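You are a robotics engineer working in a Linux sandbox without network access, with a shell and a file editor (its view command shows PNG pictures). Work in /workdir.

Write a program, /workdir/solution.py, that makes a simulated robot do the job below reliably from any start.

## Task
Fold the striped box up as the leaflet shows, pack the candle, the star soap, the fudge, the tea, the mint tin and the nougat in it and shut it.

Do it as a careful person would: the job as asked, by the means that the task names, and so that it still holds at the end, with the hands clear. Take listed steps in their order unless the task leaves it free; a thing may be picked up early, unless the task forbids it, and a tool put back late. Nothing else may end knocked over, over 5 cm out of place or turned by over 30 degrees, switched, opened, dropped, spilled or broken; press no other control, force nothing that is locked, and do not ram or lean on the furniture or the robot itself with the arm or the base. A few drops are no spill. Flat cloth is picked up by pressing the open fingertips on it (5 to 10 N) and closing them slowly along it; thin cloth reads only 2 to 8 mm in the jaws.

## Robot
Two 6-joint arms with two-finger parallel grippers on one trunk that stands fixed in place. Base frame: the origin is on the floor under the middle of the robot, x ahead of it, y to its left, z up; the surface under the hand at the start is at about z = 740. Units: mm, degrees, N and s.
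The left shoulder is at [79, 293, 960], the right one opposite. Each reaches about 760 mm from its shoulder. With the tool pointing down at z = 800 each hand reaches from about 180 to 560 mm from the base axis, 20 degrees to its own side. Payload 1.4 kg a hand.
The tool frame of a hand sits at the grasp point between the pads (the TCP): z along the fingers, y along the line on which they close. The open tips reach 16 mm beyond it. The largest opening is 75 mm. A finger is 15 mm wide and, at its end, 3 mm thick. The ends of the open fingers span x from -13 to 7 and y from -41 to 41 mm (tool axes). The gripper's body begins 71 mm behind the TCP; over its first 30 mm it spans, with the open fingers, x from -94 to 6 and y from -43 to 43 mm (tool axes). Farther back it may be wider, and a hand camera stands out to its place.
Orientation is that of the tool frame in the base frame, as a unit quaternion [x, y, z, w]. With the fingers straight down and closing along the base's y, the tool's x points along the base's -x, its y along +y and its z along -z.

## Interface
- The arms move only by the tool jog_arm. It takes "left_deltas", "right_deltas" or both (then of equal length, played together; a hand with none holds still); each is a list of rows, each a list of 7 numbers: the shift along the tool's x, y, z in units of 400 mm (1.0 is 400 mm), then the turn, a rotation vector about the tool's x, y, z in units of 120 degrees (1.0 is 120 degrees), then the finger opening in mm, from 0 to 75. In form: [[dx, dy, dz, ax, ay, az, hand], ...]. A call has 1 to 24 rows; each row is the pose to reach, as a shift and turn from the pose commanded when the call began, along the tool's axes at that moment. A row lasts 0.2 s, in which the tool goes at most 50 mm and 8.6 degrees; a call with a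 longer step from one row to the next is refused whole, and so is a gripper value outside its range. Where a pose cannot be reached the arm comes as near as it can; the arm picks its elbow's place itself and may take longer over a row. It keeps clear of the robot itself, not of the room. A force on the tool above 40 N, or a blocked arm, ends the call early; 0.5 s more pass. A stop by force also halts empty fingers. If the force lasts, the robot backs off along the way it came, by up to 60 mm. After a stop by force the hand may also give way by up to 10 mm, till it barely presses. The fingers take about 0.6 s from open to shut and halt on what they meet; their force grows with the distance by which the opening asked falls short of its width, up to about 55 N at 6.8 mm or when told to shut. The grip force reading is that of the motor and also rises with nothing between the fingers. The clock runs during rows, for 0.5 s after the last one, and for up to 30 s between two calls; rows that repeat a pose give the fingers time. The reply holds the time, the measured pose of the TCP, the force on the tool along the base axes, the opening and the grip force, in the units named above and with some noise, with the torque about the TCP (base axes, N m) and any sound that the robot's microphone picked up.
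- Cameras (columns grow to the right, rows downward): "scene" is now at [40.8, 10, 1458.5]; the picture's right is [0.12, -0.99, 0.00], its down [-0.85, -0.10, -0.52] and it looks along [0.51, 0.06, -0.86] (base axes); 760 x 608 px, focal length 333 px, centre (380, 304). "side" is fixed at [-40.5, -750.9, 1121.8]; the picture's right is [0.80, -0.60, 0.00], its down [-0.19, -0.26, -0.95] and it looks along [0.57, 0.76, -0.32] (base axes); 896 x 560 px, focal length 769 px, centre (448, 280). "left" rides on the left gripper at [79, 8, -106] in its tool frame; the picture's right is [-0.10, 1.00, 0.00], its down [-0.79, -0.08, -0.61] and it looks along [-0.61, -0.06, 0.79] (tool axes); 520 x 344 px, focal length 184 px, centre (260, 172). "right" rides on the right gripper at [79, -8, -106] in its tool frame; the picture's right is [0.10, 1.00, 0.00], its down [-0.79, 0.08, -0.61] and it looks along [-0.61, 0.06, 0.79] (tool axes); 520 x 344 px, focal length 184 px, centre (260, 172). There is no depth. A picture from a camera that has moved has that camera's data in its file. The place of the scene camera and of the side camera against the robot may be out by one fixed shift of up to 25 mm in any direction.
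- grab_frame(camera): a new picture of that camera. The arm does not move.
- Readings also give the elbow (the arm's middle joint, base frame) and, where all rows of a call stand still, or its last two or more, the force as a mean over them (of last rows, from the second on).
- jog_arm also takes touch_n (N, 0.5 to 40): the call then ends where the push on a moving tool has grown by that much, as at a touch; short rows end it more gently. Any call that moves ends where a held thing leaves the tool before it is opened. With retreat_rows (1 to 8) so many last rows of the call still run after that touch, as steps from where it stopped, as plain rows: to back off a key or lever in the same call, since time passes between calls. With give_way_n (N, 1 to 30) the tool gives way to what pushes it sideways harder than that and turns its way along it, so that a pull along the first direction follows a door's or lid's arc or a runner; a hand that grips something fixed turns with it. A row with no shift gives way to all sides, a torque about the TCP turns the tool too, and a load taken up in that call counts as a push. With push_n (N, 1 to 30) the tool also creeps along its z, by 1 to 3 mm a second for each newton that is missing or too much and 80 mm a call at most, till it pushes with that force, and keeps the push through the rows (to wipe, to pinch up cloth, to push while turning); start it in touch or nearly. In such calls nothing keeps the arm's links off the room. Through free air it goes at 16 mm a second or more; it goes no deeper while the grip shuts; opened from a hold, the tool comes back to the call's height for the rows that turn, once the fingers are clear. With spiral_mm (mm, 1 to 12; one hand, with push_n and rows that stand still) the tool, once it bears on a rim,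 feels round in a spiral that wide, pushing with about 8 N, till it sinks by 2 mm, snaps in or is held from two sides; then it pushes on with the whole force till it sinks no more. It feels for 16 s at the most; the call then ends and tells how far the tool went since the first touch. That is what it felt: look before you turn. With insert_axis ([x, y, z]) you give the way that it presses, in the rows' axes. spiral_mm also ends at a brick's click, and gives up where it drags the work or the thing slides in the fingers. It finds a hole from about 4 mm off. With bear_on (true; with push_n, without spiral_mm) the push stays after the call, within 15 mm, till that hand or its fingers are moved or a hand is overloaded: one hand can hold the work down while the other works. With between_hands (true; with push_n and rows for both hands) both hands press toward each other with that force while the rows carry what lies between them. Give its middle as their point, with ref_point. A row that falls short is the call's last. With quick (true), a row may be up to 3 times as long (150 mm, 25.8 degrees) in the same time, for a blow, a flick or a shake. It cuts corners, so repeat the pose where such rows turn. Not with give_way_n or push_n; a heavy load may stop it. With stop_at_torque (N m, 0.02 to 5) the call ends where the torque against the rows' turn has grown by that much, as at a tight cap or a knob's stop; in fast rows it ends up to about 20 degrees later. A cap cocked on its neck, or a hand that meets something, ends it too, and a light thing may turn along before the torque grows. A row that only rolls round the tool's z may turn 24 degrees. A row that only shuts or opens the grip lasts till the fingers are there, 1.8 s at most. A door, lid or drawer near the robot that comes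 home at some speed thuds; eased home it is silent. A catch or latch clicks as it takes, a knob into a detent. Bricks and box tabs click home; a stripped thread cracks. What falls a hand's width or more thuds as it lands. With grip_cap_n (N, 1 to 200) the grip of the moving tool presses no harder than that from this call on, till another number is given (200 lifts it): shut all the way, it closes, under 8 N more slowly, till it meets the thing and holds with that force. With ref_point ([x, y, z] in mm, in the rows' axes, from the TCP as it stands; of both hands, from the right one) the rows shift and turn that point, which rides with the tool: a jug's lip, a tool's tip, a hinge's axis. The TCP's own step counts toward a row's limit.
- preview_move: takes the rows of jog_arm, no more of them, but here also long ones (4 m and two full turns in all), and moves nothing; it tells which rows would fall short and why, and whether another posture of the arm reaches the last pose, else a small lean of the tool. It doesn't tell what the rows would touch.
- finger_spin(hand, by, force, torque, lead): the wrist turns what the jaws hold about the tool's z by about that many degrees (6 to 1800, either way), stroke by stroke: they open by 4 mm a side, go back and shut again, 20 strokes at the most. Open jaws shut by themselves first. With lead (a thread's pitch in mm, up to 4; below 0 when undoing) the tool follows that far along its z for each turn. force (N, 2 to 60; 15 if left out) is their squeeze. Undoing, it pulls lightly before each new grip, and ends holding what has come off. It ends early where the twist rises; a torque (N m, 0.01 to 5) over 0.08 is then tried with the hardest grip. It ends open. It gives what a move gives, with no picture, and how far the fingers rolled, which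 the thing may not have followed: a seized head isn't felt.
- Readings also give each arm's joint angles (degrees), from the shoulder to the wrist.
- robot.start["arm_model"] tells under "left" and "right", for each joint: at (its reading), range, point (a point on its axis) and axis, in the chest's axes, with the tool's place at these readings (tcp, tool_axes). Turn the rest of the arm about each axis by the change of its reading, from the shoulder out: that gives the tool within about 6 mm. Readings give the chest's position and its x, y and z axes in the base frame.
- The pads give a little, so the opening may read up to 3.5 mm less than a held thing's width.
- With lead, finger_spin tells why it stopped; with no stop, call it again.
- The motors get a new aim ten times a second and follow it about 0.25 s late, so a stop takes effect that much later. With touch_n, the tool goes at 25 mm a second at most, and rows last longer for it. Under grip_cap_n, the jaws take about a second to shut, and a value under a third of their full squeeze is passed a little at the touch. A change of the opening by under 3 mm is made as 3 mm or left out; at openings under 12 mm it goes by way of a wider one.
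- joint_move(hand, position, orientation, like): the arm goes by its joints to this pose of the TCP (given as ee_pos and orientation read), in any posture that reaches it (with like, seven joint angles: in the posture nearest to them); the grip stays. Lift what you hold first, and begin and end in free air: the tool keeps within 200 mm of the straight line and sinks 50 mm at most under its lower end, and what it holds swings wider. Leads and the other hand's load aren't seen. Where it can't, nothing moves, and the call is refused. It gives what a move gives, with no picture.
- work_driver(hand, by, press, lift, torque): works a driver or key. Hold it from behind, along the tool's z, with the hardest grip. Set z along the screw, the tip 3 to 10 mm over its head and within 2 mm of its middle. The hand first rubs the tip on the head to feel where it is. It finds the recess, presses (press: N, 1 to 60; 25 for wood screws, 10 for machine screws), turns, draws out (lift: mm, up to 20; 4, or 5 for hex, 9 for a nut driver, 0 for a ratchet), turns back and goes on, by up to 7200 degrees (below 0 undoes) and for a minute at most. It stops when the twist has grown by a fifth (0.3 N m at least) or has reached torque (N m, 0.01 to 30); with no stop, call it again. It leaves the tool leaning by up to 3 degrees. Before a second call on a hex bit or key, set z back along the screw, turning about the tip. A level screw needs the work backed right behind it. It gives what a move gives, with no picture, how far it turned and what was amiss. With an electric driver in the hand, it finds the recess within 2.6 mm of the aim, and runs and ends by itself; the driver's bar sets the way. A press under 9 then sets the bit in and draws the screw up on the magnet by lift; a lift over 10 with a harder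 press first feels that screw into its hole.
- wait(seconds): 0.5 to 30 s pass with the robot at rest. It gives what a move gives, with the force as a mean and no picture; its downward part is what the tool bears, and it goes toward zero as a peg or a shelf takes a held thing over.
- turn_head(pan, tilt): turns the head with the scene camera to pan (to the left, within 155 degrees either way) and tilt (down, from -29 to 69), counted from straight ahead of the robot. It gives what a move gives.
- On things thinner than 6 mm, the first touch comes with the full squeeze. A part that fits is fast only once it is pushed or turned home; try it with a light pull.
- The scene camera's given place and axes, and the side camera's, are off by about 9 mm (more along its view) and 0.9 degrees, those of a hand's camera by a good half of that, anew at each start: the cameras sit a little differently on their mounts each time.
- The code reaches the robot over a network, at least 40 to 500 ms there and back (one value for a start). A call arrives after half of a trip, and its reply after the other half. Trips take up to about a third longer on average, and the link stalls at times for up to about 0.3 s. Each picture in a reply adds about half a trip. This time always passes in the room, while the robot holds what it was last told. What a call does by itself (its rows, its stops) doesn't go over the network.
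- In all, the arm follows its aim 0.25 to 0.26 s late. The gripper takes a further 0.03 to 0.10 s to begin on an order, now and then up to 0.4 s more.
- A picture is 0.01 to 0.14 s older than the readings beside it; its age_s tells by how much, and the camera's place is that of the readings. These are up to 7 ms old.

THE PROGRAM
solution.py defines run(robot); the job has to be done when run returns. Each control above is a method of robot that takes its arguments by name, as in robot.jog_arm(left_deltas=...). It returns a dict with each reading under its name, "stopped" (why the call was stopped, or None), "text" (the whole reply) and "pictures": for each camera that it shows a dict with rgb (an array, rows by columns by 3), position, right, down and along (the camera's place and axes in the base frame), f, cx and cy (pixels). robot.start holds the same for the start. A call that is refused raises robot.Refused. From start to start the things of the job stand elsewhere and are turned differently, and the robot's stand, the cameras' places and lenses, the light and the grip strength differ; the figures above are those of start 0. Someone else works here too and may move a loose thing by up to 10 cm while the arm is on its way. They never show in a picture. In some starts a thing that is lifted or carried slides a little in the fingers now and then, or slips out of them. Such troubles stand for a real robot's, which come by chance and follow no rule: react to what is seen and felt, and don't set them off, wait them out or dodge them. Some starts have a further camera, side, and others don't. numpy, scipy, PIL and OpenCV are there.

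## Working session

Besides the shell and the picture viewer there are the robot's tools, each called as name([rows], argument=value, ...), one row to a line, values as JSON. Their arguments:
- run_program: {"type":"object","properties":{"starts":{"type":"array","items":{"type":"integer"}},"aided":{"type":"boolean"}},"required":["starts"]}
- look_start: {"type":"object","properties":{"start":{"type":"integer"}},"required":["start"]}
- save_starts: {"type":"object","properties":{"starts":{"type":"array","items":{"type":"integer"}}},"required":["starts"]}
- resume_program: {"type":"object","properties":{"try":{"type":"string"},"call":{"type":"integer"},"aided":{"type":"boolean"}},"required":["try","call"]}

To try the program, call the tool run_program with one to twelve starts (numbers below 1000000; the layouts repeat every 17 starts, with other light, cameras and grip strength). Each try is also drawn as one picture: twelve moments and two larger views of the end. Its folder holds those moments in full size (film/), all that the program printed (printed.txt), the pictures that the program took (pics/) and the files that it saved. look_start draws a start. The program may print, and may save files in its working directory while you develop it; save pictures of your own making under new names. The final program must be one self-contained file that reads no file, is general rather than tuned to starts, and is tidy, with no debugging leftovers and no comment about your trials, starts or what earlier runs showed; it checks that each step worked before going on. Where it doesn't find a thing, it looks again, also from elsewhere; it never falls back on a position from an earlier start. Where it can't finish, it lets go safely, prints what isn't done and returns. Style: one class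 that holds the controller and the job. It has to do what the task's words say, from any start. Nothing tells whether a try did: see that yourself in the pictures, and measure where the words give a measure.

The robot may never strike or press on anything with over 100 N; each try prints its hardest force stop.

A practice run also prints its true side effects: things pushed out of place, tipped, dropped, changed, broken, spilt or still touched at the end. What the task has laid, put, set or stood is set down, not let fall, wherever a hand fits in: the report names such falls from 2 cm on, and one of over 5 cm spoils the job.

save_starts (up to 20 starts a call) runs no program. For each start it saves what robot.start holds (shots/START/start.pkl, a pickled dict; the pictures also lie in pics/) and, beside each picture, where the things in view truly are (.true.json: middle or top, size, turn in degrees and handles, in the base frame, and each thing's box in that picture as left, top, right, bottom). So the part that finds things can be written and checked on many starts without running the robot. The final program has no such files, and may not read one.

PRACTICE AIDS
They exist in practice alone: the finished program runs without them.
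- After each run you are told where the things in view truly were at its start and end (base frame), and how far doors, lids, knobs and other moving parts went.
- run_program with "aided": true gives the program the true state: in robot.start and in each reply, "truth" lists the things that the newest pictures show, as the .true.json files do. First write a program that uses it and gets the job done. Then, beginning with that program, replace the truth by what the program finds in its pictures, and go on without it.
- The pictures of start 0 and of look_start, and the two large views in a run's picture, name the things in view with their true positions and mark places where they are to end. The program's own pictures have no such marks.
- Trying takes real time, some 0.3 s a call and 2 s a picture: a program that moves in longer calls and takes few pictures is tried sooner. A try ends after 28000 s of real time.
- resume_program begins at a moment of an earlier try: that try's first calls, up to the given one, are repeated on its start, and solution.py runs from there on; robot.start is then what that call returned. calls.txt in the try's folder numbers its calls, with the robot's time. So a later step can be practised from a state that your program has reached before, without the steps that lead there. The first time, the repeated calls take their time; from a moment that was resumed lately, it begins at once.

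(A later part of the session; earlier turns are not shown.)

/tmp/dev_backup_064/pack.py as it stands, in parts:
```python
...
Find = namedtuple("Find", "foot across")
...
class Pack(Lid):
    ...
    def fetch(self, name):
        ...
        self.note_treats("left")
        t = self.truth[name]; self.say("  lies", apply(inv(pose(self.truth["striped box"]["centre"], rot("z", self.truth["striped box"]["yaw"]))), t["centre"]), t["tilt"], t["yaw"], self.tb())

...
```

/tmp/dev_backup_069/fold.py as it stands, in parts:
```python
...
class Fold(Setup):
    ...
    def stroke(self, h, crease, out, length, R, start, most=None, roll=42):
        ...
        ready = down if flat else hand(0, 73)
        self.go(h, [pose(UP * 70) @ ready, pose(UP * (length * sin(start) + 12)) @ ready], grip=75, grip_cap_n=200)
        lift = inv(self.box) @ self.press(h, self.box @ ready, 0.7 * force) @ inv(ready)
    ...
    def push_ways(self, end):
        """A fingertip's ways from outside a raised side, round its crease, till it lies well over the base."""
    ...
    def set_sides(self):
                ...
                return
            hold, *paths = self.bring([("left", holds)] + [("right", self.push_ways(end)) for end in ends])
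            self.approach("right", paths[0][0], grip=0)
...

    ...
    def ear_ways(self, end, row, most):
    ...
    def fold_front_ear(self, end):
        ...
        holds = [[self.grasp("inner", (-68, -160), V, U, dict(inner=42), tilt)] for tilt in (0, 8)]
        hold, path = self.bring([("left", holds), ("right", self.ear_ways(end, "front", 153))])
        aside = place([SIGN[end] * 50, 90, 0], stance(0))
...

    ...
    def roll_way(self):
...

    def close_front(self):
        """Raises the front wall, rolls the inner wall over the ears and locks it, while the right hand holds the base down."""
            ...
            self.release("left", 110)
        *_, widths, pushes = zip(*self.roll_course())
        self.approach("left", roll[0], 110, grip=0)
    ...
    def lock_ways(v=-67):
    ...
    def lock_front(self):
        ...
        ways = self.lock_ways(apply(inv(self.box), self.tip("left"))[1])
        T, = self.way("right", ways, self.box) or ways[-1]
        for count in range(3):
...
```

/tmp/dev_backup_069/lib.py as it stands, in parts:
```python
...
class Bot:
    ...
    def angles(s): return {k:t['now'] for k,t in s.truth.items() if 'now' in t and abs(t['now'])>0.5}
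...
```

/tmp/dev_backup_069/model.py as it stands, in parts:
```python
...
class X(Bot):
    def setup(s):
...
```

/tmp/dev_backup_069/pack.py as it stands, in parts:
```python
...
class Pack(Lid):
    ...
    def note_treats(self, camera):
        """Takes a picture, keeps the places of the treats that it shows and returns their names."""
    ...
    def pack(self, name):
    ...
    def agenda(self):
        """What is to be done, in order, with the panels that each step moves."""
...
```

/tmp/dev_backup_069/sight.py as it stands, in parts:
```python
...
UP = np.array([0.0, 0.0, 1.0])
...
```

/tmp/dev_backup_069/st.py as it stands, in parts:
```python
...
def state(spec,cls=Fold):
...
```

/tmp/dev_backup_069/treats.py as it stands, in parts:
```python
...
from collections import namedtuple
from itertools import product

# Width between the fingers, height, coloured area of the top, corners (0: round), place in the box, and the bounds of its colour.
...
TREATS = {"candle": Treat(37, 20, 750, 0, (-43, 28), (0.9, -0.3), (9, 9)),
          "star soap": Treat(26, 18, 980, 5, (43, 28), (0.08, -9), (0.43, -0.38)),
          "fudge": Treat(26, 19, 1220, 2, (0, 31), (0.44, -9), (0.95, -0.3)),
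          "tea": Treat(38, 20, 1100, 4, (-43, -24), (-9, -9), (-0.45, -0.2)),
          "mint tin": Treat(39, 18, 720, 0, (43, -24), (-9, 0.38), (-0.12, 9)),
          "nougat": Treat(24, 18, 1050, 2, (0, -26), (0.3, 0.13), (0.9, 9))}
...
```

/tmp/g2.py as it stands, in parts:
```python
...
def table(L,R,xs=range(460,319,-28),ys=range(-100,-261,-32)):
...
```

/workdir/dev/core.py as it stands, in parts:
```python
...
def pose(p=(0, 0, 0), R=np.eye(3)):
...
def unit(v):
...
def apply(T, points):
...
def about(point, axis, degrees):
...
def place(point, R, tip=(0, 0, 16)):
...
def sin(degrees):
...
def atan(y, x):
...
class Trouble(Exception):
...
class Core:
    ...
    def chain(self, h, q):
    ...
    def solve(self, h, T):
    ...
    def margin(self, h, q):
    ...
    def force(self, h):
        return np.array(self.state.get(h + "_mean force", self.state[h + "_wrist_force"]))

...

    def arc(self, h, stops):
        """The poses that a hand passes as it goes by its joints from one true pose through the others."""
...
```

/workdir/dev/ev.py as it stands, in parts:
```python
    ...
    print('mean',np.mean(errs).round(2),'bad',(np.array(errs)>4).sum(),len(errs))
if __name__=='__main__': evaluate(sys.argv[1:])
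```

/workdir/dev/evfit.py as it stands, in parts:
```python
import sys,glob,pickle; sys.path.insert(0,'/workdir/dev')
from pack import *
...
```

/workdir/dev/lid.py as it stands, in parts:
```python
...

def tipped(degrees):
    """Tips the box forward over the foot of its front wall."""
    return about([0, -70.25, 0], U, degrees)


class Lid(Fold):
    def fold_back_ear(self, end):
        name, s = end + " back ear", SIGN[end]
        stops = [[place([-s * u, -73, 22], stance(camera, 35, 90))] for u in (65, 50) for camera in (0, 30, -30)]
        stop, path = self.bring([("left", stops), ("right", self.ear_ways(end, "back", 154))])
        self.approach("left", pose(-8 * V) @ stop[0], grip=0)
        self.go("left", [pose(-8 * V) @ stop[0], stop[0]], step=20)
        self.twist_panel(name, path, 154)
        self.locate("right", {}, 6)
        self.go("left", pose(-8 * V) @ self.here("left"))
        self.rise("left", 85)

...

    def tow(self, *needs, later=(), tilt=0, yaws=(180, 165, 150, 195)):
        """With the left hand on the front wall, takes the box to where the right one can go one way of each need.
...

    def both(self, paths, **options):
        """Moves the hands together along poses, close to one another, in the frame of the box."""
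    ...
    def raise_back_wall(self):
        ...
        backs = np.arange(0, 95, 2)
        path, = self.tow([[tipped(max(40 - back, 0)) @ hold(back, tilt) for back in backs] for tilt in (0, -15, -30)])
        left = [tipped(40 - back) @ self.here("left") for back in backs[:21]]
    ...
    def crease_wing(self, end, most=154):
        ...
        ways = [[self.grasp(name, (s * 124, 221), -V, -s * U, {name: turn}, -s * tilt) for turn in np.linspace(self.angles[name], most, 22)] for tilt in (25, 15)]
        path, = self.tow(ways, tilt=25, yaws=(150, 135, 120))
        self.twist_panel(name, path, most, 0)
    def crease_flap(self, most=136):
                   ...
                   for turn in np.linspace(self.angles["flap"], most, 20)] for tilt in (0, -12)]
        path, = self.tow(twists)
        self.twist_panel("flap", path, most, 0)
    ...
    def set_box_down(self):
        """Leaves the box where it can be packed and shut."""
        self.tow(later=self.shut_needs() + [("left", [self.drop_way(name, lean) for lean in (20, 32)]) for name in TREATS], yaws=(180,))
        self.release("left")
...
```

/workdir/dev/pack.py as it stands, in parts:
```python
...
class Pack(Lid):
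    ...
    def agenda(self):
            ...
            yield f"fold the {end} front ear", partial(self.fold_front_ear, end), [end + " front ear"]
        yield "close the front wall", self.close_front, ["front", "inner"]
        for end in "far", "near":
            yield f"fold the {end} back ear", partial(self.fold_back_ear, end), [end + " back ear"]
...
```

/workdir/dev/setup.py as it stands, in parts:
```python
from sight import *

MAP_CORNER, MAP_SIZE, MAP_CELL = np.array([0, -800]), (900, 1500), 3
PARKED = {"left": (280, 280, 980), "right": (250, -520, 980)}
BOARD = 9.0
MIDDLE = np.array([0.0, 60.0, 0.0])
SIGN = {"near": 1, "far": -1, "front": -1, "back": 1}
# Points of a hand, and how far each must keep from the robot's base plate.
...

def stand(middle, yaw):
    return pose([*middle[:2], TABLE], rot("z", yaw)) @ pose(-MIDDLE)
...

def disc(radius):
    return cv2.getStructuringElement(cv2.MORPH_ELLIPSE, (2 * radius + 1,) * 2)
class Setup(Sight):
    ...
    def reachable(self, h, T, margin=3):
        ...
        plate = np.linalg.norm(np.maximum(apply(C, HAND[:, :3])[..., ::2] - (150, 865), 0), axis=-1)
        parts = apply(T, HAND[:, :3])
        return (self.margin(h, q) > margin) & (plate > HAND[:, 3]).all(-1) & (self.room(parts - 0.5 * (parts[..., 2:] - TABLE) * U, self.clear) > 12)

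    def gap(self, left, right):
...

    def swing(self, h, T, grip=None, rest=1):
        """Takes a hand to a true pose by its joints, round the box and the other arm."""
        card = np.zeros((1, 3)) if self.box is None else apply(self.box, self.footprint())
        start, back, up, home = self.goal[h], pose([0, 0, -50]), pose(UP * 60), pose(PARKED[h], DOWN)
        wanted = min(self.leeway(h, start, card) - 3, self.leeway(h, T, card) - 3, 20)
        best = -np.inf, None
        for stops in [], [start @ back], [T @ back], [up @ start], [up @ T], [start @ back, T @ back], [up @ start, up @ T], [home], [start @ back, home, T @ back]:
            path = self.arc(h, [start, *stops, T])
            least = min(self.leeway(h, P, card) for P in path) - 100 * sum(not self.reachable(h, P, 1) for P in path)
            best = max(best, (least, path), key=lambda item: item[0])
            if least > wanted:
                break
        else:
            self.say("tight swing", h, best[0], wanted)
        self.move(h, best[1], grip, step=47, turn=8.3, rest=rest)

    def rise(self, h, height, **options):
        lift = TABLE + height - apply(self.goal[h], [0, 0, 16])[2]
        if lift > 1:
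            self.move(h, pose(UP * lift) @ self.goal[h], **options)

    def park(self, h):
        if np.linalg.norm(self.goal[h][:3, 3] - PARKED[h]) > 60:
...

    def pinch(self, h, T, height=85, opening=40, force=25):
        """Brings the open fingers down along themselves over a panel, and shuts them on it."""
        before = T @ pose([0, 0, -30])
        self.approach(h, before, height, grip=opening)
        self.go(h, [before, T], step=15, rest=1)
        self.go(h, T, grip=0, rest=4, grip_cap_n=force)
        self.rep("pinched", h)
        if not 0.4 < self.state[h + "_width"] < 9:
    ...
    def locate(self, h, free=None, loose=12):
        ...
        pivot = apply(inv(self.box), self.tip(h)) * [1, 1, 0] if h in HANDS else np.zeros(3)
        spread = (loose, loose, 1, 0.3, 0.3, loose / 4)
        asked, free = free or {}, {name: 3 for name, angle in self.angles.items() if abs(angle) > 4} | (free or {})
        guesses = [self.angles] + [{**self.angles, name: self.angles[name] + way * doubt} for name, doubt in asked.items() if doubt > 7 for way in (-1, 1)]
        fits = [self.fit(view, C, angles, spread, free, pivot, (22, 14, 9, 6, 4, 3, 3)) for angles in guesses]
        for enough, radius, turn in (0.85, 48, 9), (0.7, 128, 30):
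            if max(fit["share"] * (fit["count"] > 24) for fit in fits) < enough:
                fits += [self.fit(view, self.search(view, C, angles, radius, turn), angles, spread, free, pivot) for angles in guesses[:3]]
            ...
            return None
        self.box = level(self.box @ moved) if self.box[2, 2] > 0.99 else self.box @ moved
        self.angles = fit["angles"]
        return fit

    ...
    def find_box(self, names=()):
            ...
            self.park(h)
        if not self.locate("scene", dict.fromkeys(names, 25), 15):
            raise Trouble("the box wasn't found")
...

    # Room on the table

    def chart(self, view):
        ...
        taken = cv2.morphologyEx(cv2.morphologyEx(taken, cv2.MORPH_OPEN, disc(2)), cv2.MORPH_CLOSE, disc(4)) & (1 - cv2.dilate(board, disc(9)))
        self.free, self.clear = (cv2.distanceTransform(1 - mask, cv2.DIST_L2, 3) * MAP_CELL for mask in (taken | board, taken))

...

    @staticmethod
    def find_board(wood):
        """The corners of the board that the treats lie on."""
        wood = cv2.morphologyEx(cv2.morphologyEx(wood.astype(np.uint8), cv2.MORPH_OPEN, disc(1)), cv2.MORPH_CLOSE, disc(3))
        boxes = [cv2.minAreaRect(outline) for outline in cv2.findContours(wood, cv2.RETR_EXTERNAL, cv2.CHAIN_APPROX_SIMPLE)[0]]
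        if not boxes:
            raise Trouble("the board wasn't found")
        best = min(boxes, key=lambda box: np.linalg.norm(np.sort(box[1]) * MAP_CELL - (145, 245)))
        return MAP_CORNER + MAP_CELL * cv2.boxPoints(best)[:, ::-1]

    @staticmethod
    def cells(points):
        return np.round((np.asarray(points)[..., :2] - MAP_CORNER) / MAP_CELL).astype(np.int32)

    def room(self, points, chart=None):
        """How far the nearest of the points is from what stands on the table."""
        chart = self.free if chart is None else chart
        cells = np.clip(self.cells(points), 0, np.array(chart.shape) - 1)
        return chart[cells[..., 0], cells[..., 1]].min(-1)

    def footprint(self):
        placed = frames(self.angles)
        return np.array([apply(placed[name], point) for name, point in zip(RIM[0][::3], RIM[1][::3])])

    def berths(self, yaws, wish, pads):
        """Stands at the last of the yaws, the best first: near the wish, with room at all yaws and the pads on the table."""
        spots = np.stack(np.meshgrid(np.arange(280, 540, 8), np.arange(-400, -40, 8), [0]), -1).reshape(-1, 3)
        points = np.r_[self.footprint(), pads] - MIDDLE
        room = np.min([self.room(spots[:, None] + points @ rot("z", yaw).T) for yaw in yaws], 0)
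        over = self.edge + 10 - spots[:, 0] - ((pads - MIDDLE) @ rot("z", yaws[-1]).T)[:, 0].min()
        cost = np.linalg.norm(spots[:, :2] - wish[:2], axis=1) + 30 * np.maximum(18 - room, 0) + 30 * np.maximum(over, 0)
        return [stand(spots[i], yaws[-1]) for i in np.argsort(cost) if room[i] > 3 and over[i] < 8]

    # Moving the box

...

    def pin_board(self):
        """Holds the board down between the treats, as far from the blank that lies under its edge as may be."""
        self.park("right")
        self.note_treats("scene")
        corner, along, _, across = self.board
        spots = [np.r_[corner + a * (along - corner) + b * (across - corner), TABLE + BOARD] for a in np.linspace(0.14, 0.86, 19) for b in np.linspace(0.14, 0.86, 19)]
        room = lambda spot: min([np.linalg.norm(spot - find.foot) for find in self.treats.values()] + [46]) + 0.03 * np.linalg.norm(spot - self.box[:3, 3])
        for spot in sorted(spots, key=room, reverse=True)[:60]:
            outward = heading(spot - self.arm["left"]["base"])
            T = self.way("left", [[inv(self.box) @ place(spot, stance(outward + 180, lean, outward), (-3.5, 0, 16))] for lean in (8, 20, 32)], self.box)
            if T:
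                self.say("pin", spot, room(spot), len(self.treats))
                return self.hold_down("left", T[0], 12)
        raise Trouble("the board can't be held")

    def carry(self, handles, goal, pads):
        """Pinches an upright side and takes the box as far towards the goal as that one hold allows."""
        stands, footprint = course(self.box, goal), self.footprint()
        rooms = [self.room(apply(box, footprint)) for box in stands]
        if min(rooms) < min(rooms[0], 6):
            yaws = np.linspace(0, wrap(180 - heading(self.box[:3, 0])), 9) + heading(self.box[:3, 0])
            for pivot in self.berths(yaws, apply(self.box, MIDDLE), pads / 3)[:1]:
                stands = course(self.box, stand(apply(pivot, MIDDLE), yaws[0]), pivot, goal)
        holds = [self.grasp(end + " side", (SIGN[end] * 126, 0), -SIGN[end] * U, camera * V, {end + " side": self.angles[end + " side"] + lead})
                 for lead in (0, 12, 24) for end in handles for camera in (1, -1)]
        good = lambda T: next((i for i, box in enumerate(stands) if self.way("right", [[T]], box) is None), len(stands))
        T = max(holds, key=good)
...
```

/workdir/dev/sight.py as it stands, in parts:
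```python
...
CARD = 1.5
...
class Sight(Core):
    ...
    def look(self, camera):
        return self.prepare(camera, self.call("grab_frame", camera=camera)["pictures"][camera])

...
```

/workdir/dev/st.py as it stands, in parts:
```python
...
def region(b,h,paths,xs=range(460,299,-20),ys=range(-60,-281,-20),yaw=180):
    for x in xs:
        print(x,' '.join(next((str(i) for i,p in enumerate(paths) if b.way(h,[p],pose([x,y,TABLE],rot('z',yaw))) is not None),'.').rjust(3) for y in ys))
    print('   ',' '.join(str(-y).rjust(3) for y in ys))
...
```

```bash
cd /workdir; python - <<'EOF_PY'
def rep(a,b):
    global s
    assert s.count(a)==1,(a,s.count(a)); s=s.replace(a,b)
def between(a,b,new):
    global s
    i=s.index(a); j=s.index(b,i) if b else len(s); s=s[:i]+new+s[j:]
s=open('dev/setup.py').read()
rep("from sight import *\n","""from sight import *
from itertools import product
from scipy.ndimage import distance_transform_edt
from scipy.sparse import coo_matrix
from scipy.sparse.csgraph import dijkstra
from scipy.spatial import KDTree
""")
between("def stand(","def disc(",'''def tipped(degrees):
    """Tips the box forward over the foot of its front wall."""
    return about([0, -70.25, 0], U, degrees)


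def cheapest_ways(toll, start, spacing):
    """For each cell of a grid of tolls: the least cost of getting there from the start, and the cell before it on that way."""
    cells, links = np.arange(toll.size).reshape(toll.shape), []
    for step in list(product((-1, 0, 1), repeat=3))[:13]:
        a, b = (cells[tuple(slice(max(way * k, 0), n + min(way * k, 0)) for k, n in zip(step, toll.shape))].ravel() for way in (1, -1))
        links.append((np.linalg.norm(np.multiply(step, spacing)) * (toll.flat[a] + toll.flat[b]) / 2, a, b))
    costs, a, b = map(np.concatenate, zip(*links))
    return dijkstra(coo_matrix((costs, (a, b)), (toll.size,) * 2), False, start, True)


''')
rep('''        parts = apply(T, HAND[:, :3])
        return (self.margin(h, q) > margin) & (plate > HAND[:, 3]).all(-1) & (self.room(parts - 0.5 * (parts[..., 2:] - TABLE) * U, self.clear) > 12)
''','''        mast = np.linalg.norm(apply(C, self.arm[h]["wrist"])[..., :2], axis=-1)
        parts = apply(T, HAND[:, :3])
        room = self.room(parts - 0.5 * (parts[..., 2:] - TABLE) * U, self.clear)
        return (self.margin(h, q) > margin) & (plate > HAND[:, 3]).all(-1) & (mast > 180) & (room > 12)
''')
between("    def swing(","    def rise(",'''    def swing(self, h, T, grip=None, rest=1):
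        """Takes a hand to a true pose by its joints, round the box and the other arm."""
        card = KDTree(np.zeros((1, 3)) if self.box is None else apply(self.box, self.card_points((1, 0.7, 0.4))))
        start, back, up, home = self.goal[h], pose([0, 0, -50]), pose(UP * 60), pose(PARKED[h], DOWN)
        ends = [(end[:3, 3], self.leeway(h, end, card) - 3) for end in (start, T)]
        shakes = np.random.default_rng(0).normal(size=(60, 6)) * np.c_[np.linspace(8, 30, 60)]
        detours = [[], [start @ back], [T @ back], [up @ start], [up @ T], [start @ back, T @ back], [up @ start, up @ T], [home]]
        for via in self.chain(h, (self.solve(h, start) + self.solve(h, T)) / 2 + shakes)[0]:
            detours += [[via, T @ back], [start @ back, via, T @ back]]
        best = -np.inf, None
        for stops in detours:
            path = self.arc(h, [start, *stops, T])
            wanted = np.min([np.minimum(least + 0.2 * np.linalg.norm(path[:, :3, 3] - end, axis=1), 20) for end, least in ends], 0)
            low = apply(path, [0, 0, 16])[:, 2] < min(TABLE + 65, start[2, 3] - 25, T[2, 3] - 25)
            spare = (self.leeway(h, path, card) - wanted).min() - 100 * (low | ~self.reachable(h, path, 1)).sum()
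            best = max(best, (spare, path), key=lambda item: item[0])
            if spare > 0:
                break
        if best[0] < 0: self.say("tight swing", h, best[0], ends[0][1], ends[1][1])
        self.move(h, best[1], grip, step=47, turn=8.3, rest=rest)

''')
between("    def pinch(","        self.go(h, [before, T], step=15",'''    def pinch(self, h, T, height=85, opening=40, force=25):
        """Brings the open fingers down along themselves over a panel, and shuts them on it."""
        before = T @ pose([0, 0, -30])
        self.approach(h, before, height, grip=opening)
        if not height:
            self.locate(h, loose=7)
''')
rep('''        spread = (loose, loose, 1, 0.3, 0.3, loose / 4)
''','''        flat = self.box[2, 2] > 0.99
        spread = (loose, loose, 1, 0.3, 0.3, loose / 4) if flat else (loose,) * 3 + (loose / 3,) * 3
''')
rep('''        for enough, radius, turn in (0.85, 48, 9), (0.7, 128, 30):
            if max(''','''        for enough, radius, turn in (0.85, 48, 9), (0.7, 128, 30):
            if flat and max(''')
rep('''        self.box = level(self.box @ moved) if self.box[2, 2] > 0.99 else self.box @ moved
        self.angles = fit["angles"]
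''','''        self.box = level(self.box @ moved) if flat else self.box @ moved
        self.angles = {name: fit["angles"][name] if fit["sigma"].get(name, 0) < 5 else angle for name, angle in self.angles.items()}
''')
between('''        if not self.locate("scene", dict.fromkeys(names, 25), 15):''',"    # Room on the table",'''        if not (fit := self.locate("scene", dict.fromkeys(names, 25), 15)):
            raise Trouble("the box wasn't found")
        views = [[place([u, v, 130], stance(camera))] for camera in (0, 60, -60) for u, v in ((30, 0), (90, 60), (-30, 60))]
        if names and (T := self.way("right", views)):
            self.approach("right", T[0], grip=75)
            self.locate("right", {name: 2 + 1.5 * fit["sigma"][name] for name in names})

''')
rep('''(cv2.distanceTransform(1 - mask, cv2.DIST_L2, 3) * MAP_CELL for mask in (taken | board, taken))''',
    '''(MAP_CELL * np.float32(distance_transform_edt(1 - mask) - distance_transform_edt(mask)) for mask in (taken | board, taken))''')
between("    def footprint(","    def pin_board(",'''    def card_points(self, shares=(1,)):
        """Points of the box as it is folded now: along the panels' rims, and at these shares of the way there from their middles."""
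        names, points = RIM[0][::3], RIM[1][::3]
        return np.concatenate([apply(T, share * points[names == name] + (1 - share) * np.r_[np.mean(PANELS[name][3], 0), 0])
                               for name, T in frames(self.angles).items() for share in shares if name in names])

    def box_room(self, stands):
        """How far the box is from other things at these stands, which are all tipped alike; its high parts pass over the board."""
        points = self.card_points()
        low = apply(stands[0], points)[:, 2] < TABLE + 38
        return np.concatenate([np.minimum(self.room(moved[:, low]), self.room(moved, self.clear))
                               for part in np.array_split(stands, len(stands) // 2000 + 1) for moved in [apply(part, points)]])

    # Moving the box

    def choose(self, stands, h, paths, beside=None, margin=2):
        """For each stand of the box, the first of these ways that a hand can go, beside the other at a pose; or -1."""
        choice = np.full(len(stands), -1)
        for i, path in enumerate(paths):
            heights = [apply(T, [0, 0, 16])[2] for T in (path[0], path[-1])]
            above = [pose(UP * (85 - z)) @ T if z < 70 else T @ pose([0, 0, -40]) for T, z in zip((path[0], path[-1]), heights)]
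            good = np.nonzero(choice < 0)[0]
            for T in path[::-3] + path[:1] + above:
                good = good[self.reachable(h, stands[good] @ T, margin)]
                if beside is not None:
                    good = good[self.gap(*(stands[good] @ (T if hand == h else beside) for hand in HANDS)) > margin - 2]
            choice[good] = i
        return choice

    def way(self, h, paths, beside=None):
        """The first of these ways, given in the frame of the box, that the hand can go now; or None."""
        choice, = self.choose(self.box[None], h, paths, beside)
        return None if choice < 0 else paths[choice]

    def ways_here(self, needs, pads):
        """One way for each need, if the box stands well for them all; else None."""
        if apply(self.box, pads)[:, 0].min() > self.edge and self.box_room(self.box[None])[0] > 1:
            found = [self.way(*need) for need in needs]
            return None if any(path is None for path in found) else found

    def route(self, needs, pads, hold, turn=180, tilt=0, wish=None):
        """Stands that take the box, with a hand's hold on it and clear of other things, to a good place for the needs."""
        middle, yaws = apply(self.box, MIDDLE), heading(self.box[:3, 0]) + np.arange(-turn, turn + 1, 10)
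        counts = [np.arange(min(low - at, 0) // 10 - 1, max(high - at, 0) // 10 + 2) for at, low, high in zip(middle, (250, -420), (550, -30))]
        spots = np.stack(np.meshgrid(middle[0] + 10 * counts[0], middle[1] + 10 * counts[1], TABLE, indexing="ij"), -1)
        grid = pose(spots, np.array([rot("z", yaw) for yaw in yaws])) @ pose(-MIDDLE) @ tipped(tilt)
        shape, stands = grid.shape[:3], grid.reshape(-1, 4, 4)
        start = np.ravel_multi_index((*(int(-count[0]) for count in counts), turn // 10), shape)
        room, places = self.box_room(stands), apply(stands, MIDDLE)
        held = room > min(room[start], 0) - 10
        held[held] = self.choose(stands[held], *hold) >= 0
        toll = 1 + 2 * np.maximum(10 - room, 0) + 60 * ~held + np.maximum(self.edge + 30 - places[:, 0], 0)
        cost, before = cheapest_ways(toll.reshape(shape), start, (10, 10, 20))
        good = held & (room > 4) & (apply(stands, pads)[..., 0].min(1) > self.edge + 3)
        for need in needs:
            good[good] = self.choose(stands[good], *need, margin=3) >= 0
        if not good.any():
            raise Trouble("there is no place for the box where the hands can work on it")
        slack = distance_transform_edt(good.reshape(shape), (10, 10, 15)).ravel()
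        cost += 14 * np.maximum(25 - slack, 0) + abs(wrap(atan(stands[:, 1, 0], stands[:, 0, 0]) - 180))
        if wish:
            cost += 3 * np.linalg.norm(places[:, :2] - wish, axis=1)
        cost[start] += 100
        cells = [np.where(good, cost, np.inf).argmin()]
        while cells[0] != start:
            cells.insert(0, before[cells[0]])
        self.say("route", middle[:2], yaws[turn // 10], places[cells[-1], :2], heading(stands[cells[-1], :3, 0]), "n", good.sum(), "slack", slack[cells[-1]], "toll", toll[cells].max(), len(cells))
        return stands[cells]

    def bring(self, needs, pads=(), wish=None):
        """Sees to it that the box stands where the hands can go their ways, and returns one way for each need.

        A need is a hand with ways to choose from; pads are points of the box that have to be over the table."""
        pads = np.array([*FEET, *pads])
        handles = [end for end in ("near", "far") if self.angles[end + " side"] > 50]
        for count in range(7):
            if (count or not wish or np.linalg.norm(apply(self.box, MIDDLE)[:2] - wish) < 30) and (found := self.ways_here(needs, pads)):
                return found
            if handles:
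                holds = [[self.grasp(end + " side", (SIGN[end] * 126, 0), -SIGN[end] * U, camera * V, {end + " side": self.angles[end + " side"] + lead})]
                         for lead in (0, 12, 24) for end in handles for camera in (1, -1)]
                self.carry(holds, self.route(needs, pads, ("right", holds)))
            else:
                reach = heading(self.box[:3, 3] - self.arm["right"]["base"]) - heading(self.box[:3, 0])
                holds = [[place([*spot, CARD], stance(reach + camera, lean, reach))] for lean in (0, 15, 28, 40)
                         for spot in ((0, 50), (50, 50), (-50, 50), (0, 150), (0, -40)) for camera in (180, 90, 270)
                         if apply(self.box, [*spot, 0])[0] > self.edge + 30]
                self.slide(holds, self.route(needs, pads, ("right", holds), 0, 0, wish), min(18 + 4 * count, 26))
        raise Trouble("the box couldn't be brought to its place")

    def longest_hold(self, holds, stands):
        """The hold of the right hand that takes the box farthest along these stands, and the stands that it does for."""
        counts = [np.r_[self.choose(stands, "right", [hold]), -1].argmin() for hold in holds]
        if max(counts) < min(len(stands), 2):
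            raise Trouble("the box is out of reach")
        return holds[np.argmax(counts)][0], stands[:max(counts)]

    def slide(self, holds, stands, most):
        """Slides the flat blank with a fingertip; harder, up to a force, where the board lies on its edge."""
        T, stands = self.longest_hold(holds, stands)
        outline = self.board.astype(np.float32)
        under = max(cv2.pointPolygonTest(outline, tuple(point[:2]), True) for point in apply(self.box, self.card_points())) > -6
        force = most if under else 9
        self.park("left")
        if under:
            self.pin_board()
        T = inv(self.box) @ self.hold_down("right", T, force, 60)
        for i in range(1, len(stands), 3):
            pull = force * (0.4 * unit(stands[i, :3, 3] - stands[i - 1, :3, 3]) - UP)
            self.move("right", stands[i:i + 3] @ T, force=[pull] * len(stands[i:i + 3]), rest=1)
            self.rep("sliding")
            T = pose(UP * np.clip((self.force("right")[2] - force) / 4, -1, 3)) @ T
        self.let_up("right", 60)
        if under:
            self.let_up("left")
        self.survey()

''')
between("    def pin_board(",None,'''    def pin_board(self):
        """Holds the board down beside the treats, at the end that is farthest from the blank under its edge."""
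        self.park("right")
        self.note_treats("scene")
        corner, along, _, across = self.board
        shares = [np.linspace(14, length - 14, 15) / length for length in np.linalg.norm([along - corner, across - corner], axis=1)]
        spots = [np.r_[corner + a * (along - corner) + b * (across - corner), TABLE + BOARD] for a, b in product(*shares)]
        merit = lambda spot: min([np.linalg.norm(spot - find.foot) for find in self.treats.values()] + [42]) + 0.1 * np.linalg.norm(spot - self.box[:3, 3])
        for spot in sorted(spots, key=merit, reverse=True):
            outward = heading(spot - self.arm["left"]["base"])
            T = self.way("left", [[inv(self.box) @ place(spot, stance(outward + 180, lean, outward), (-3.5, 0, 16))] for lean in (8, 20, 32)])
            if T:
                self.say("pin", spot, merit(spot), len(self.treats))
                return self.hold_down("left", T[0], 10)
        raise Trouble("the board can't be held")

    def carry(self, holds, stands):
        """Pinches an upright side and takes the box as far along the stands as that one hold allows."""
        T, stands = self.longest_hold(holds, stands)
        self.park("left")
        self.pinch("right", T, opening=50)
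        self.move("right", stands @ T, rest=2)
        self.box = stands[-1]
        self.release("right", 100)
        self.locate("right", loose=10)
''')
rep("SIGN = {","FEET = [(u, v, 0) for u in (-65, 65) for v in (-60, 60)]\nSIGN = {")
open('dev/setup.py','w').write(s)

s=open('dev/treats.py').read(); rep("from itertools import product\n",""); open('dev/treats.py','w').write(s)

s=open('dev/fold.py').read()
rep('''[("right", self.push_ways(end)) for end in ends])''','''[("right", self.push_ways(end), holds[0][0]) for end in ends])''')
rep('''("right", self.ear_ways(end, "front", 153))])''','''("right", self.ear_ways(end, "front", 153), holds[0][0])])''')
between("    def close_front(","        *_, widths, pushes =",'''    @staticmethod
    def base_holds():
        return [[place([u, 15, CARD], stance(0, 32, 270))] for u in (40, 0)]

    def hold_base(self, T):
        self.park("left")
        self.approach("right", T, grip=75)
        self.locate("right", {}, 8)
        self.hold_down("right", T, 22)

    def raise_front_wall(self):
        """The left hand lifts the front wall by the inner one, while the right hand holds the base down."""
        if self.angles["front"] > 20:
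            return
        lifts = [[self.grasp("inner", (0, -160), V, U, dict(front=front, top=0, inner=55 - 0.45 * front), tilt) for front in np.linspace(0, 68, 13)] for tilt in (0, 12, 22)]
        hold, lift = self.bring([("right", self.base_holds()), ("left", lifts, self.base_holds()[0][0])])
        self.hold_base(hold[0])
        self.pinch("left", lift[0], force=14)
        self.go("left", lift[1:], step=8, rest=10)
        self.rep("lifted", "left")
        self.angles.update(front=34, top=5, inner=45)
        if self.state["left_width"] < 0.4:
            raise Trouble("the inner wall slipped from the fingers")
        self.go("left", lift[-2:6:-1], step=8)
        self.release("left", 110)
        self.let_up("right")

    def close_front(self):
        """Rolls the inner wall over the ears and locks it, while the right hand holds the base down."""
        self.raise_front_wall()
        roll = self.roll_way()
        hold, *_ = self.bring([("left", [roll], self.base_holds()[0][0]), ("right", self.base_holds()), ("right", self.lock_ways(), roll[-1])])[1:]
        self.hold_base(hold[0])
''')
rep('''T, = self.way("right", ways, self.box) or ways[-1]''','''T, = self.way("right", ways, self.here("left")) or ways[-1]''')
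open('dev/fold.py','w').write(s)

s=open('dev/lid.py').read()
between("def tipped(","class Lid(","")
rep('''("right", self.ear_ways(end, "back", 154))])''','''("right", self.ear_ways(end, "back", 154), stops[0][0])])''')
between("    def tow(","    def both(",'''    def tow(self, *paths, later=(), tilt=0):
        """With the left hand on the front wall, takes the box to where the right one can go one of the ways, and returns that.

        Later needs are for when the left hand has let go."""
        self.hold_front()
        for _ in range(3):
            hold = self.here("left")
            needs = [("right", paths, hold)] * bool(paths) + list(later)
            if abs(self.box[2, 1] - sin(tilt)) < 0.1 and (found := self.ways_here(needs, FEET)):
                self.move("left", self.goal["left"], force=-UP * 8)
                return found[0]
            stands = self.route(needs, FEET, ("left", [[hold]]), 70, tilt)
            self.park("right")
            self.move("left", stands @ hold, force=[0 * UP] * len(stands), step=14, turn=4, rest=1)
            self.box = stands[-1]
        raise Trouble("the box couldn't be brought to its place")

''')
rep("path, = self.tow([[tipped(max(40 - back, 0)) @ hold(back, tilt) for back in backs] for tilt in (0, -15, -30)])","path = self.tow(*([tipped(max(40 - back, 0)) @ hold(back, tilt) for back in backs] for tilt in (0, -15, -30)))")
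rep("path, = self.tow(ways, tilt=25, yaws=(150, 135, 120))","path = self.tow(*ways, tilt=25)")
rep("path, = self.tow(twists)","path = self.tow(*twists)")
rep(" for name in TREATS], yaws=(180,))"," for name in TREATS])")
open('dev/lid.py','w').write(s)

s=open('dev/pack.py').read()
rep('''        yield "close the front wall", self.close_front, ["front", "inner"]
''','''        yield "raise the front wall", self.raise_front_wall, ["front", "inner"]
        yield "roll and lock the inner wall", self.close_front, ["front", "inner"]
''')
open('dev/pack.py','w').write(s)
s=open('dev/st.py').read()
rep("b.way(h,[p],pose([x,y,TABLE],rot('z',yaw))) is not None","b.choose(pose([x,y,TABLE],rot('z',yaw))[None],h,[p])[0]>=0")
open('dev/st.py','w').write(s)
EOF_PY
python dev/lint.py | grep -v top; grep -n "footprint\|course(\|stand(" dev/{setup,fold,lid,pack}.py
```

```text
pack unused attempt
pack unused agenda
dev/fold.py:167:    def roll_course():
dev/fold.py:179:        return [place([52, -69.5 - out, up], rot("y", 22) @ stance(0, lean, 90), (0, -width / 2 - 1.5, 16)) for (out, up), lean, width, _ in self.roll_course()]
dev/fold.py:214:        *_, widths, pushes = zip(*self.roll_course())
dev/lid.py:92:    def lid_course():
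dev/lid.py:103:                ("right", [[self.lid_pose(*stage) for stage in self.lid_course()] + [self.lid_pose(90, 90, 70, 14, 75)]])]
dev/lid.py:109:        stages = self.lid_course()
```

```bash
cd /workdir; python - <<'EOF_PY'
s=open('dev/fold.py').read()
s=s.replace('''hold, *_ = self.bring([("left", [roll], self.base_holds()[0][0]), ("right", self.base_holds()), ("right", self.lock_ways(), roll[-1])])[1:]''','''_, hold, _ = self.bring([("left", [roll], self.base_holds()[0][0]), ("right", self.base_holds()), ("right", self.lock_ways(), roll[-1])])''')
open('dev/fold.py','w').write(s)
EOF_PY
cat > dev/dry.py <<'EOF_PY'
# dry run of the planning on the layouts: python dev/dry.py N [N..]  (N or RUN:state)
import sys,pickle,json,glob,time,traceback; sys.path.insert(0,'/workdir/dev')
from pack import *
np.set_printoptions(precision=0,suppress=True,linewidth=200)
class R:
    class Refused(Exception): pass
class Dry(Pack):
    def say(s,*a):
        if a[0] in('route','tight swing'): s.out.append((s.what,)+a)
    def rep(s,*a): pass
    snap=lies=rep
    def sync(s,h): pass
    def calibrate(s,p): pass
    def survey(s):
        for h in HANDS: s.park(h)
    def play(s,rows,grips=None,**o):
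        for h,r in rows.items():
            if not r: continue
            s.sent[h]=r[-1]; s.grip[h]=((grips or {}).get(h) or [s.grip[h]])[-1]
        s.clicks+=2*(o.get('grip_cap_n')==40)
        for h in HANDS:
            s.state[h+'_width']=s.grip[h] or (6 if h=='left' else 1.4); s.state[h+'_wrist_force']=-s.load[h]
            if h=='left' and s.what.startswith('pack') and not s.grip[h]: s.state['left_width']=TREATS[s.what[9:]].width
    def hand(s,h): return s.goal[h]
    def press(s,h,T,f): s.move(h,T); return T
    def locate(s,h,free=None,loose=0): return dict(sigma=dict.fromkeys(PANELS,1))
    def slide(s,holds,stands,most):
        T,stands=s.longest_hold(holds,stands); s.box=stands[-1]
    def note_treats(s,cam):
        if s.what.startswith('pack') and s.grip['left'] not in (62,75) and cam=='left':
            n=s.what[9:]; s.treats[n]=Find(apply(s.box,[*TREATS[n].slot,1.5]),0)
        return s.treats
def make(n):
    st=pickle.load(open(f'/workdir/shots/{n}/start.pkl','rb')); r=R(); r.start=st; b=Dry(r); b.out=[]; b.what=''
    view=b.prepare('scene',st['pictures']['scene']); T={t['name']:t for t in json.load(open(glob.glob(f'/workdir/shots/{n}/pics/*scene*.true.json')[0]))['things']}
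    fit=b.find_blank(view); B=T.get('striped box')
    b.box=level(b.camera(view)@inv(fit['C'])) if fit else pose([*B['centre'][:2],TABLE],rot('z',B['yaw']))
    b.chart(view)
    for k in TREATS:
        f=b.spot(view,k)
        b.treats[k]=f or Find(np.r_[b.board.mean(0),TABLE+9],0)
    b.state=dict(st); return b
if __name__=='__main__':
  for n in sys.argv[1:]:
    t=time.time(); b=make(n.split(':')[0]); res='ok'
    if ':' in n:
        S=pickle.load(open(glob.glob(f'/workdir/runs/{n.split(":")[1]}_start{n.split(":")[0]}/1.state')[0],'rb'))
        b.__dict__.update({k:S[k] for k in ('offset','edge','board','box')})
        for k in 'free','clear': m=S[k]<=0; setattr(b,k,3*np.float32(distance_transform_edt(~m)-distance_transform_edt(m)))
    for what,step,_ in b.agenda():
        b.what=what
        try: step()
        except Trouble as e: res=f'FAIL {what}: {e}'; break
    print('==',n,f'edge {b.edge:.0f}',res,f'{time.time()-t:.0f}s')
    print('   '+' | '.join(f"{''.join(w[0] for w in o[0].split() if w!='the')} "+(f"{o[4][0]:.0f},{o[4][1]:.0f},{o[5]%360:.0f} s{o[9]:.0f} t{o[11]:.0f}" if o[1]=='route' else f"TIGHT {o[2][0]} {o[3]:.0f}") for o in b.out if o[1]=='route' or o[3]<-3),flush=True)
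EOF_PY
(python dev/dry.py 0:070 2:070 5:070 > /tmp/a.txt 2>&1 &  python dev/dry.py 8:070 15:070 1:070 > /tmp/b.txt 2>&1; wait); cat /tmp/a.txt /tmp/b.txt | tail -30
```

```text
  File "/workdir/dev/sight.py", line 116, in __init__
    super().__init__(robot, model)
    ~~~~~~~~~~~~~~~~^^^^^^^^^^^^^^
  File "/workdir/dev/core.py", line 113, in __init__
    self.goal = {h: self.hand(h) for h in HANDS}
                    ~~~~~~~~~^^^
  File "/workdir/dev/dry.py", line 24, in hand
    def hand(s,h): return s.goal[h]
                          ^^^^^^
AttributeError: 'Dry' object has no attribute 'goal'
Traceback (most recent call last):
  File "/workdir/dev/dry.py", line 45, in <module>
    t=time.time(); b=make(n.split(':')[0]); res='ok'
                     ~~~~^^^^^^^^^^^^^^^^^
  File "/workdir/dev/dry.py", line 34, in make
    st=pickle.load(open(f'/workdir/shots/{n}/start.pkl','rb')); r=R(); r.start=st; b=Dry(r); b.out=[]; b.what=''
                                                                                     ~~~^^^
  File "/workdir/dev/setup.py", line 54, in __init__
    super().__init__(robot)
    ~~~~~~~~~~~~~~~~^^^^^^^
  File "/workdir/dev/sight.py", line 116, in __init__
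    super().__init__(robot, model)
    ~~~~~~~~~~~~~~~~^^^^^^^^^^^^^^
  File "/workdir/dev/core.py", line 113, in __init__
    self.goal = {h: self.hand(h) for h in HANDS}
                    ~~~~~~~~~^^^
  File "/workdir/dev/dry.py", line 24, in hand
    def hand(s,h): return s.goal[h]
                          ^^^^^^
AttributeError: 'Dry' object has no attribute 'goal'
```

```bash
cd /workdir; sed -i "s/def hand(s,h): return s.goal\[h\]/def hand(s,h): return s.goal[h] if hasattr(s,'goal') else super().hand(h)/" dev/dry.py
export OMP_NUM_THREADS=1 OPENBLAS_NUM_THREADS=1; (python dev/dry.py 0:070 2:070 5:070 > /tmp/a.txt 2>&1 &  python dev/dry.py 8:070 15:070 1:070 > /tmp/b.txt 2>&1; wait); cat /tmp/a.txt /tmp/b.txt | tail -14
```

```text
== 0:070 edge 252 ok 78s
   pw 371,-307,156 s28 t1 | ssu 391,-317,186 s30 t1 | rfw 351,-257,166 s21 t1 | fnbe 371,-257,186 s25 t1 | rbw 371,-227,176 s25 t1 | cnw 348,-197,146 s21 t1 | cnw TIGHT r -31 | cfw 326,-168,136 s25 t1 | cfw TIGHT r -24 | cf 376,-198,156 s18 t1 | sbd 346,-188,176 s15 t1
== 2:070 edge 309 ok 61s
   pw 390,-257,155 s20 t1 | rns 420,-257,135 s25 t1 | ssu 420,-257,185 s25 t1 | rfw 420,-217,185 s25 t1 | cnw 397,-177,145 s18 t1 | cfw 386,-148,135 s21 t1 | cf 386,-198,155 s18 t1 | sbd 406,-158,185 s15 t1
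== 5:070 edge 318 ok 56s
   pw 458,-270,209 s30 t1 | rns 408,-270,129 s25 t1 | ssu 418,-240,179 s25 t1 | cnw 386,-210,139 s18 t1 | cfw 394,-61,139 s25 t1 | cfw TIGHT r -30 | cf 404,-101,179 s18 t1
/workdir/dev/fold.py:24: RuntimeWarning: divide by zero encountered in scalar divide
  extra *= min(1, limit / np.linalg.norm(extra))
== 8:070 edge 321 ok 64s
   pw 396,-278,149 s20 t1 | rns 396,-278,119 s30 t1 | ssu 436,-288,189 s25 t1 | rfw 416,-228,179 s18 t1 | cnw 394,-199,139 s18 t1 | cnw TIGHT r -30 | cfw 383,-191,129 s15 t1 | cfw TIGHT r -33 | cf 413,-221,159 s25 t1 | sbd 393,-171,179 s10 t1
== 15:070 edge 189 ok 81s
   pw 329,-298,175 s28 t1 | rns 379,-338,185 s25 t1 | fnfe 429,-388,205 s25 t1 | rfw 319,-268,165 s25 t1 | raliw 309,-268,145 s25 t1 | fnbe 319,-268,185 s25 t1 | rbw 339,-248,175 s25 t1 | cnw 346,-208,145 s14 t1 | cnw TIGHT r -20 | cfw 335,-200,135 s15 t13 | cfw TIGHT r -18 | cf 355,-210,155 s15 t1 | sbd 345,-190,175 s15 t1
== 1:070 edge 174 ok 72s
   pw 331,-280,202 s28 t1 | rns 361,-280,182 s25 t1 | raliw 381,-270,172 s25 t1 | fnbe 351,-270,182 s25 t1 | rbw 361,-250,172 s25 t1 | cnw 348,-231,142 s18 t1 | cnw TIGHT r -25 | cfw 296,-161,142 s25 t1 | cf 366,-161,162 s18 t1 | sbd 376,-141,182 s27 t1
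```

```bash
cd /workdir; export OMP_NUM_THREADS=1 OPENBLAS_NUM_THREADS=1; cat > /tmp/d1.py <<'EOF_PY'
import sys; sys.path.insert(0,'/workdir/dev')
from dry import *
import dry
b=make('0'); S=pickle.load(open('/workdir/runs/070_start0/1.state','rb')); b.offset=S['offset']
b.angles.update(dict.fromkeys(PANELS,90.)); b.angles.update({'back':33,'lid':2,'flap':0,'near wing':0,'far wing':0})
b.box=pose([348,-197,TABLE],rot('z',146))@pose(-MIDDLE)@tipped(25)
hold=place([55,-67,24],rot("y",24)@stance(0),(-3.5,0,16)); b.goal['left']=b.box@hold; b.goal['right']=pose(PARKED['right'],DOWN); b.grip['left']=0; b.grip['right']=40
card=KDTree(apply(b.box,b.card_points((1,.7,.4))))
def show(path):
    h='right'; radii = BALLS[:, 3] + (BALLS[:, 2] > -30) * b.grip[h] * 0.3
    d=card.query(apply(path,BALLS[:,:3]))[0]-radii
    print(' card',d.min(1).round()); print(' ball',d.argmin(1)); print(' gap',b.gap(b.goal['left'],path).round()); print(' reach',b.reachable(h,path,1)*1)
for end in 'near','far':
    s=SIGN[end]; name=end+' wing'
    T=b.box@b.grasp(name,(s*124,221),-V,-s*U,{},-s*25)@pose([0,0,-30])
    print(end,T[:3,3],b.solve('right',T),b.solve('right',b.goal['right']))
    show(np.array([T@pose([0,0,-k]) for k in range(0,90,10)]))
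    show(b.arc('right',[b.goal['right'],T]))
EOF_PY
python /tmp/d1.py
```

```text
near [ 179. -197.  967.] [ 95. -40. 145.  69. 128. -46.] [-43.  11.  93.  76.  90. -43.]
 card [-1.  9. 19. 29. 39. 49. 59. 69. 79.]
 ball [0 0 0 0 0 0 0 0 0]
 gap [228. 236. 241. 246. 251. 256. 261. 267. 272.]
 reach [1 1 1 1 1 1 0 0 0]
 card [125.  98.  72.  48.  30.  18.  15.  16.   9.   2.  -3.  -7. -13. -13. -19. -15. -21. -18.  -7.  -3.  -2.  -2.  -0.  -1.]
 ball [3 3 3 3 3 3 3 3 1 1 1 0 0 0 0 0 0 0 0 0 0 0 0 0]
 gap [406. 377. 349. 322. 296. 271. 247. 227. 209. 195. 184. 178. 170. 160. 155. 155. 158. 162. 169. 181. 193. 208. 221. 228.]
 reach [1 1 1 1 1 1 1 1 1 1 1 1 1 1 1 1 1 1 1 1 1 1 1 1]
far [ 411. -354.  967.] [-23.  48.  53. 102.  58.  -2.] [-43.  11.  93.  76.  90. -43.]
 card [-1.  9. 19. 29. 39. 49. 59. 69. 79.]
 ball [0 0 0 0 0 0 0 0 0]
 gap [270. 278. 286. 294. 295. 247. 261. 267. 255.]
 reach [0 0 0 0 0 0 0 0 0]
 card [144. 134. 108.  84.  56.  25.  -1.]
 ball [3 0 0 0 0 0 0]
 gap [420. 405. 378. 351. 324. 297. 270.]
 reach [1 1 1 0 0 0 0]
```

```bash
cd /workdir; python - <<'EOF_PY'
def rep(a,b):
    global s
    assert s.count(a)==1,(a,s.count(a)); s=s.replace(a,b)
def between(a,b,new):
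    global s
    i=s.index(a); j=s.index(b,i) if b else len(s); s=s[:i]+new+s[j:]
s=open('dev/setup.py').read()
between("    def swing(","    def rise(",'''    def swing(self, h, T, grip=None, rest=1):
        """Takes a hand to a true pose by its joints, bending the way till it goes round the box and the other arm."""
        card = KDTree(np.zeros((1, 3)) if self.box is None else apply(self.box, self.card_points((1, 0.7, 0.4))))
        ends = [(apply(end, [0, 0, 16]), self.leeway(h, end, card) - 3) for end in (self.goal[h], T)]
        floor = min(TABLE + 65, ends[0][0][2] - 10, ends[1][0][2] - 10)
        chance, share = np.random.default_rng(0), np.linspace(0, 1, 31)[:, None]
        trials = np.linspace(self.solve(h, self.goal[h]), self.solve(h, T), 31)[None]
        for spread in np.tile((4, 9, 20), 14):
            paths = self.chain(h, trials)[0]
            tips = apply(paths, [0, 0, 16])
            wanted = np.min([np.minimum(least + 0.2 * np.linalg.norm(tips - end, axis=-1), 20) for end, least in ends], 0)
            lack = np.max([wanted - self.leeway(h, paths, card), floor - tips[..., 2], 40 * ~self.reachable(h, paths, 1)], 0)[:, 1:-1]
            strides = abs(np.diff(trials, axis=1)).max(-1)
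            best = (np.square(lack).sum(1) + 0.1 * np.square(strides).sum(1)).argmin()
            if lack[best].max() < 2:
                break
            bumps = np.sin(np.pi * share ** chance.uniform(0.45, 1, (12, 1, 1)))
            trials = trials[best] + np.r_[[0 * share], bumps, bumps[:, ::-1]] * chance.normal(0, spread, (25, 1, 6))
        if lack[best].max() > 2: self.say("tight swing", h, -lack[best].max(), ends[0][1], ends[1][1])
        stops = np.nonzero(np.diff(np.r_[0, np.cumsum(strides[best]) // 6][:-1]))[0] + 1
        self.move(h, [*paths[best, stops], T], grip, step=47, turn=8.3, rest=rest)

''')
open('dev/setup.py','w').write(s)
s=open('dev/core.py').read()
between("    def arc(","    def sync(","")
open('dev/core.py','w').write(s)
s=open('dev/fold.py').read()
rep("extra *= min(1, limit / np.linalg.norm(extra))","extra *= limit / max(np.linalg.norm(extra), limit)")
open('dev/fold.py','w').write(s)
EOF_PY
export OMP_NUM_THREADS=1 OPENBLAS_NUM_THREADS=1; (python dev/dry.py 0:070 5:070 4 6 7 9 > /tmp/a.txt 2>&1 &  python dev/dry.py 8:070 15:070 11 13 14 16 > /tmp/b.txt 2>&1; wait); cat /tmp/a.txt /tmp/b.txt | tail -30
```

```text
== 0:070 edge 252 ok 67s
   pw 371,-307,156 s28 t1 | ssu 391,-317,186 s30 t1 | rfw 351,-257,166 s21 t1 | fnbe 371,-257,186 s25 t1 | rbw 371,-227,176 s25 t1 | cnw 348,-197,146 s21 t1 | cfw 326,-168,136 s25 t1 | cf 376,-198,156 s18 t1 | sbd 346,-188,176 s15 t1
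== 5:070 edge 318 ok 47s
   pw 458,-270,209 s30 t1 | rns 408,-270,129 s25 t1 | ssu 418,-240,179 s25 t1 | cnw 386,-210,139 s18 t1 | cfw 394,-61,139 s25 t1 | cf 404,-101,179 s18 t1
== 4 edge 0 ok 108s
   pw 386,-258,186 s60 t1 | rns 376,-198,176 s18 t1 | ssu 396,-198,176 s14 t1 | biw 396,-228,176 s30 t1 | fnfe 466,-328,196 s25 t1 | rfw 416,-218,196 s25 t1 | raliw 436,-188,186 s25 t1 | rbw 486,-208,176 s25 t1 | cnw 453,-128,146 s14 t61 | cfw 451,-99,136 s10 t1 | cf 461,-139,176 s15 t1 | sbd 381,-129,166 s10 t1
== 6 edge 0 FAIL fold the far front ear: the right hand can't reach [ 530. -915. 1007.] 57s
   pw TIGHT l -40 | rns 511,-242,257 s25 t1 | ssu 541,-322,227 s14 t1 | ssu TIGHT l -40 | biw 541,-362,197 s30 t1 | fnfe 541,-312,217 s21 t1 | fnfe TIGHT l -40 | fffe TIGHT r -40
== 7 edge 261 ok 58s
   pw 354,-313,143 s28 t1 | ssu 384,-333,183 s25 t1 | rfw 344,-263,163 s18 t1 | fnbe 374,-243,183 s25 t1 | cnw 361,-213,143 s21 t1 | cfw 330,-185,133 s18 t1 | cf 350,-195,163 s15 t1 | sbd 340,-195,173 s14 t1
== 9 edge 0 FAIL raise the front wall: there is no place for the box where the hands can work on it 77s
   pw TIGHT l -40 | pw 385,-254,161 s32 t1 | rns 425,-314,121 s18 t1 | ssu 485,-384,191 s14 t1 | biw TIGHT l -40 | biw 505,-394,181 s25 t1 | fnfe 495,-394,191 s15 t1 | fnfe TIGHT l -40 | fffe TIGHT r -40 | fffe TIGHT r -55 | fffe TIGHT r -40
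== 8:070 edge 321 ok 63s
   pw 396,-278,149 s20 t1 | rns 396,-278,119 s30 t1 | ssu 436,-288,189 s25 t1 | rfw 416,-228,179 s18 t1 | cnw 394,-199,139 s18 t1 | cfw 383,-191,129 s15 t1 | cf 413,-221,159 s25 t1 | sbd 393,-171,179 s10 t1
== 15:070 edge 189 ok 77s
   pw 329,-298,175 s28 t1 | rns 379,-338,185 s25 t1 | fnfe 429,-388,205 s25 t1 | rfw 319,-268,165 s25 t1 | raliw 309,-268,145 s25 t1 | fnbe 319,-268,185 s25 t1 | rbw 339,-248,175 s25 t1 | cnw 346,-208,145 s14 t1 | cfw 335,-200,135 s15 t13 | cf 355,-210,155 s15 t1 | sbd 345,-190,175 s15 t1
== 11 edge 267 ok 68s
   pw 411,-251,211 s30 t1 | rns 451,-291,211 s25 t1 | rfw 401,-231,191 s25 t1 | raliw 421,-231,181 s25 t1 | cnw 399,-192,141 s21 t1 | cfw 358,-154,131 s25 t1 | cf 368,-184,161 s25 t1 | sbd 378,-124,171 s18 t1
== 13 edge 0 ok 71s
   pw 386,-258,168 s67 t1 | fnbe 386,-258,188 s30 t1 | rbw 436,-218,178 s25 t1 | cnw 412,-148,148 s18 t1 | cfw 319,-48,148 s25 t1 | cf 349,-118,178 s14 t1 | sbd 339,-118,168 s15 t1
== 14 edge 204 ok 83s
   pw 284,-202,143 s28 t29 | rns 314,-212,143 s18 t1 | ssu 324,-212,153 s10 t1 | fnfe 324,-212,173 s25 t1 | raliw 334,-212,153 s25 t1 | fnbe 334,-202,173 s25 t1 | cnw 339,-171,153 s18 t1 | cfw 328,-163,133 s25 t1 | cf 358,-193,163 s15 t1 | sbd 368,-123,173 s25 t1
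== 16 edge 0 ok 57s
   pw 354,-239,166 s28 t93 | fnbe 334,-239,176 s25 t1 | rbw 364,-219,176 s25 t1 | cnw 351,-198,146 s21 t1 | cfw 329,-160,136 s25 t1 | cf 359,-180,166 s15 t1 | sbd 369,-140,176 s25 t1
```

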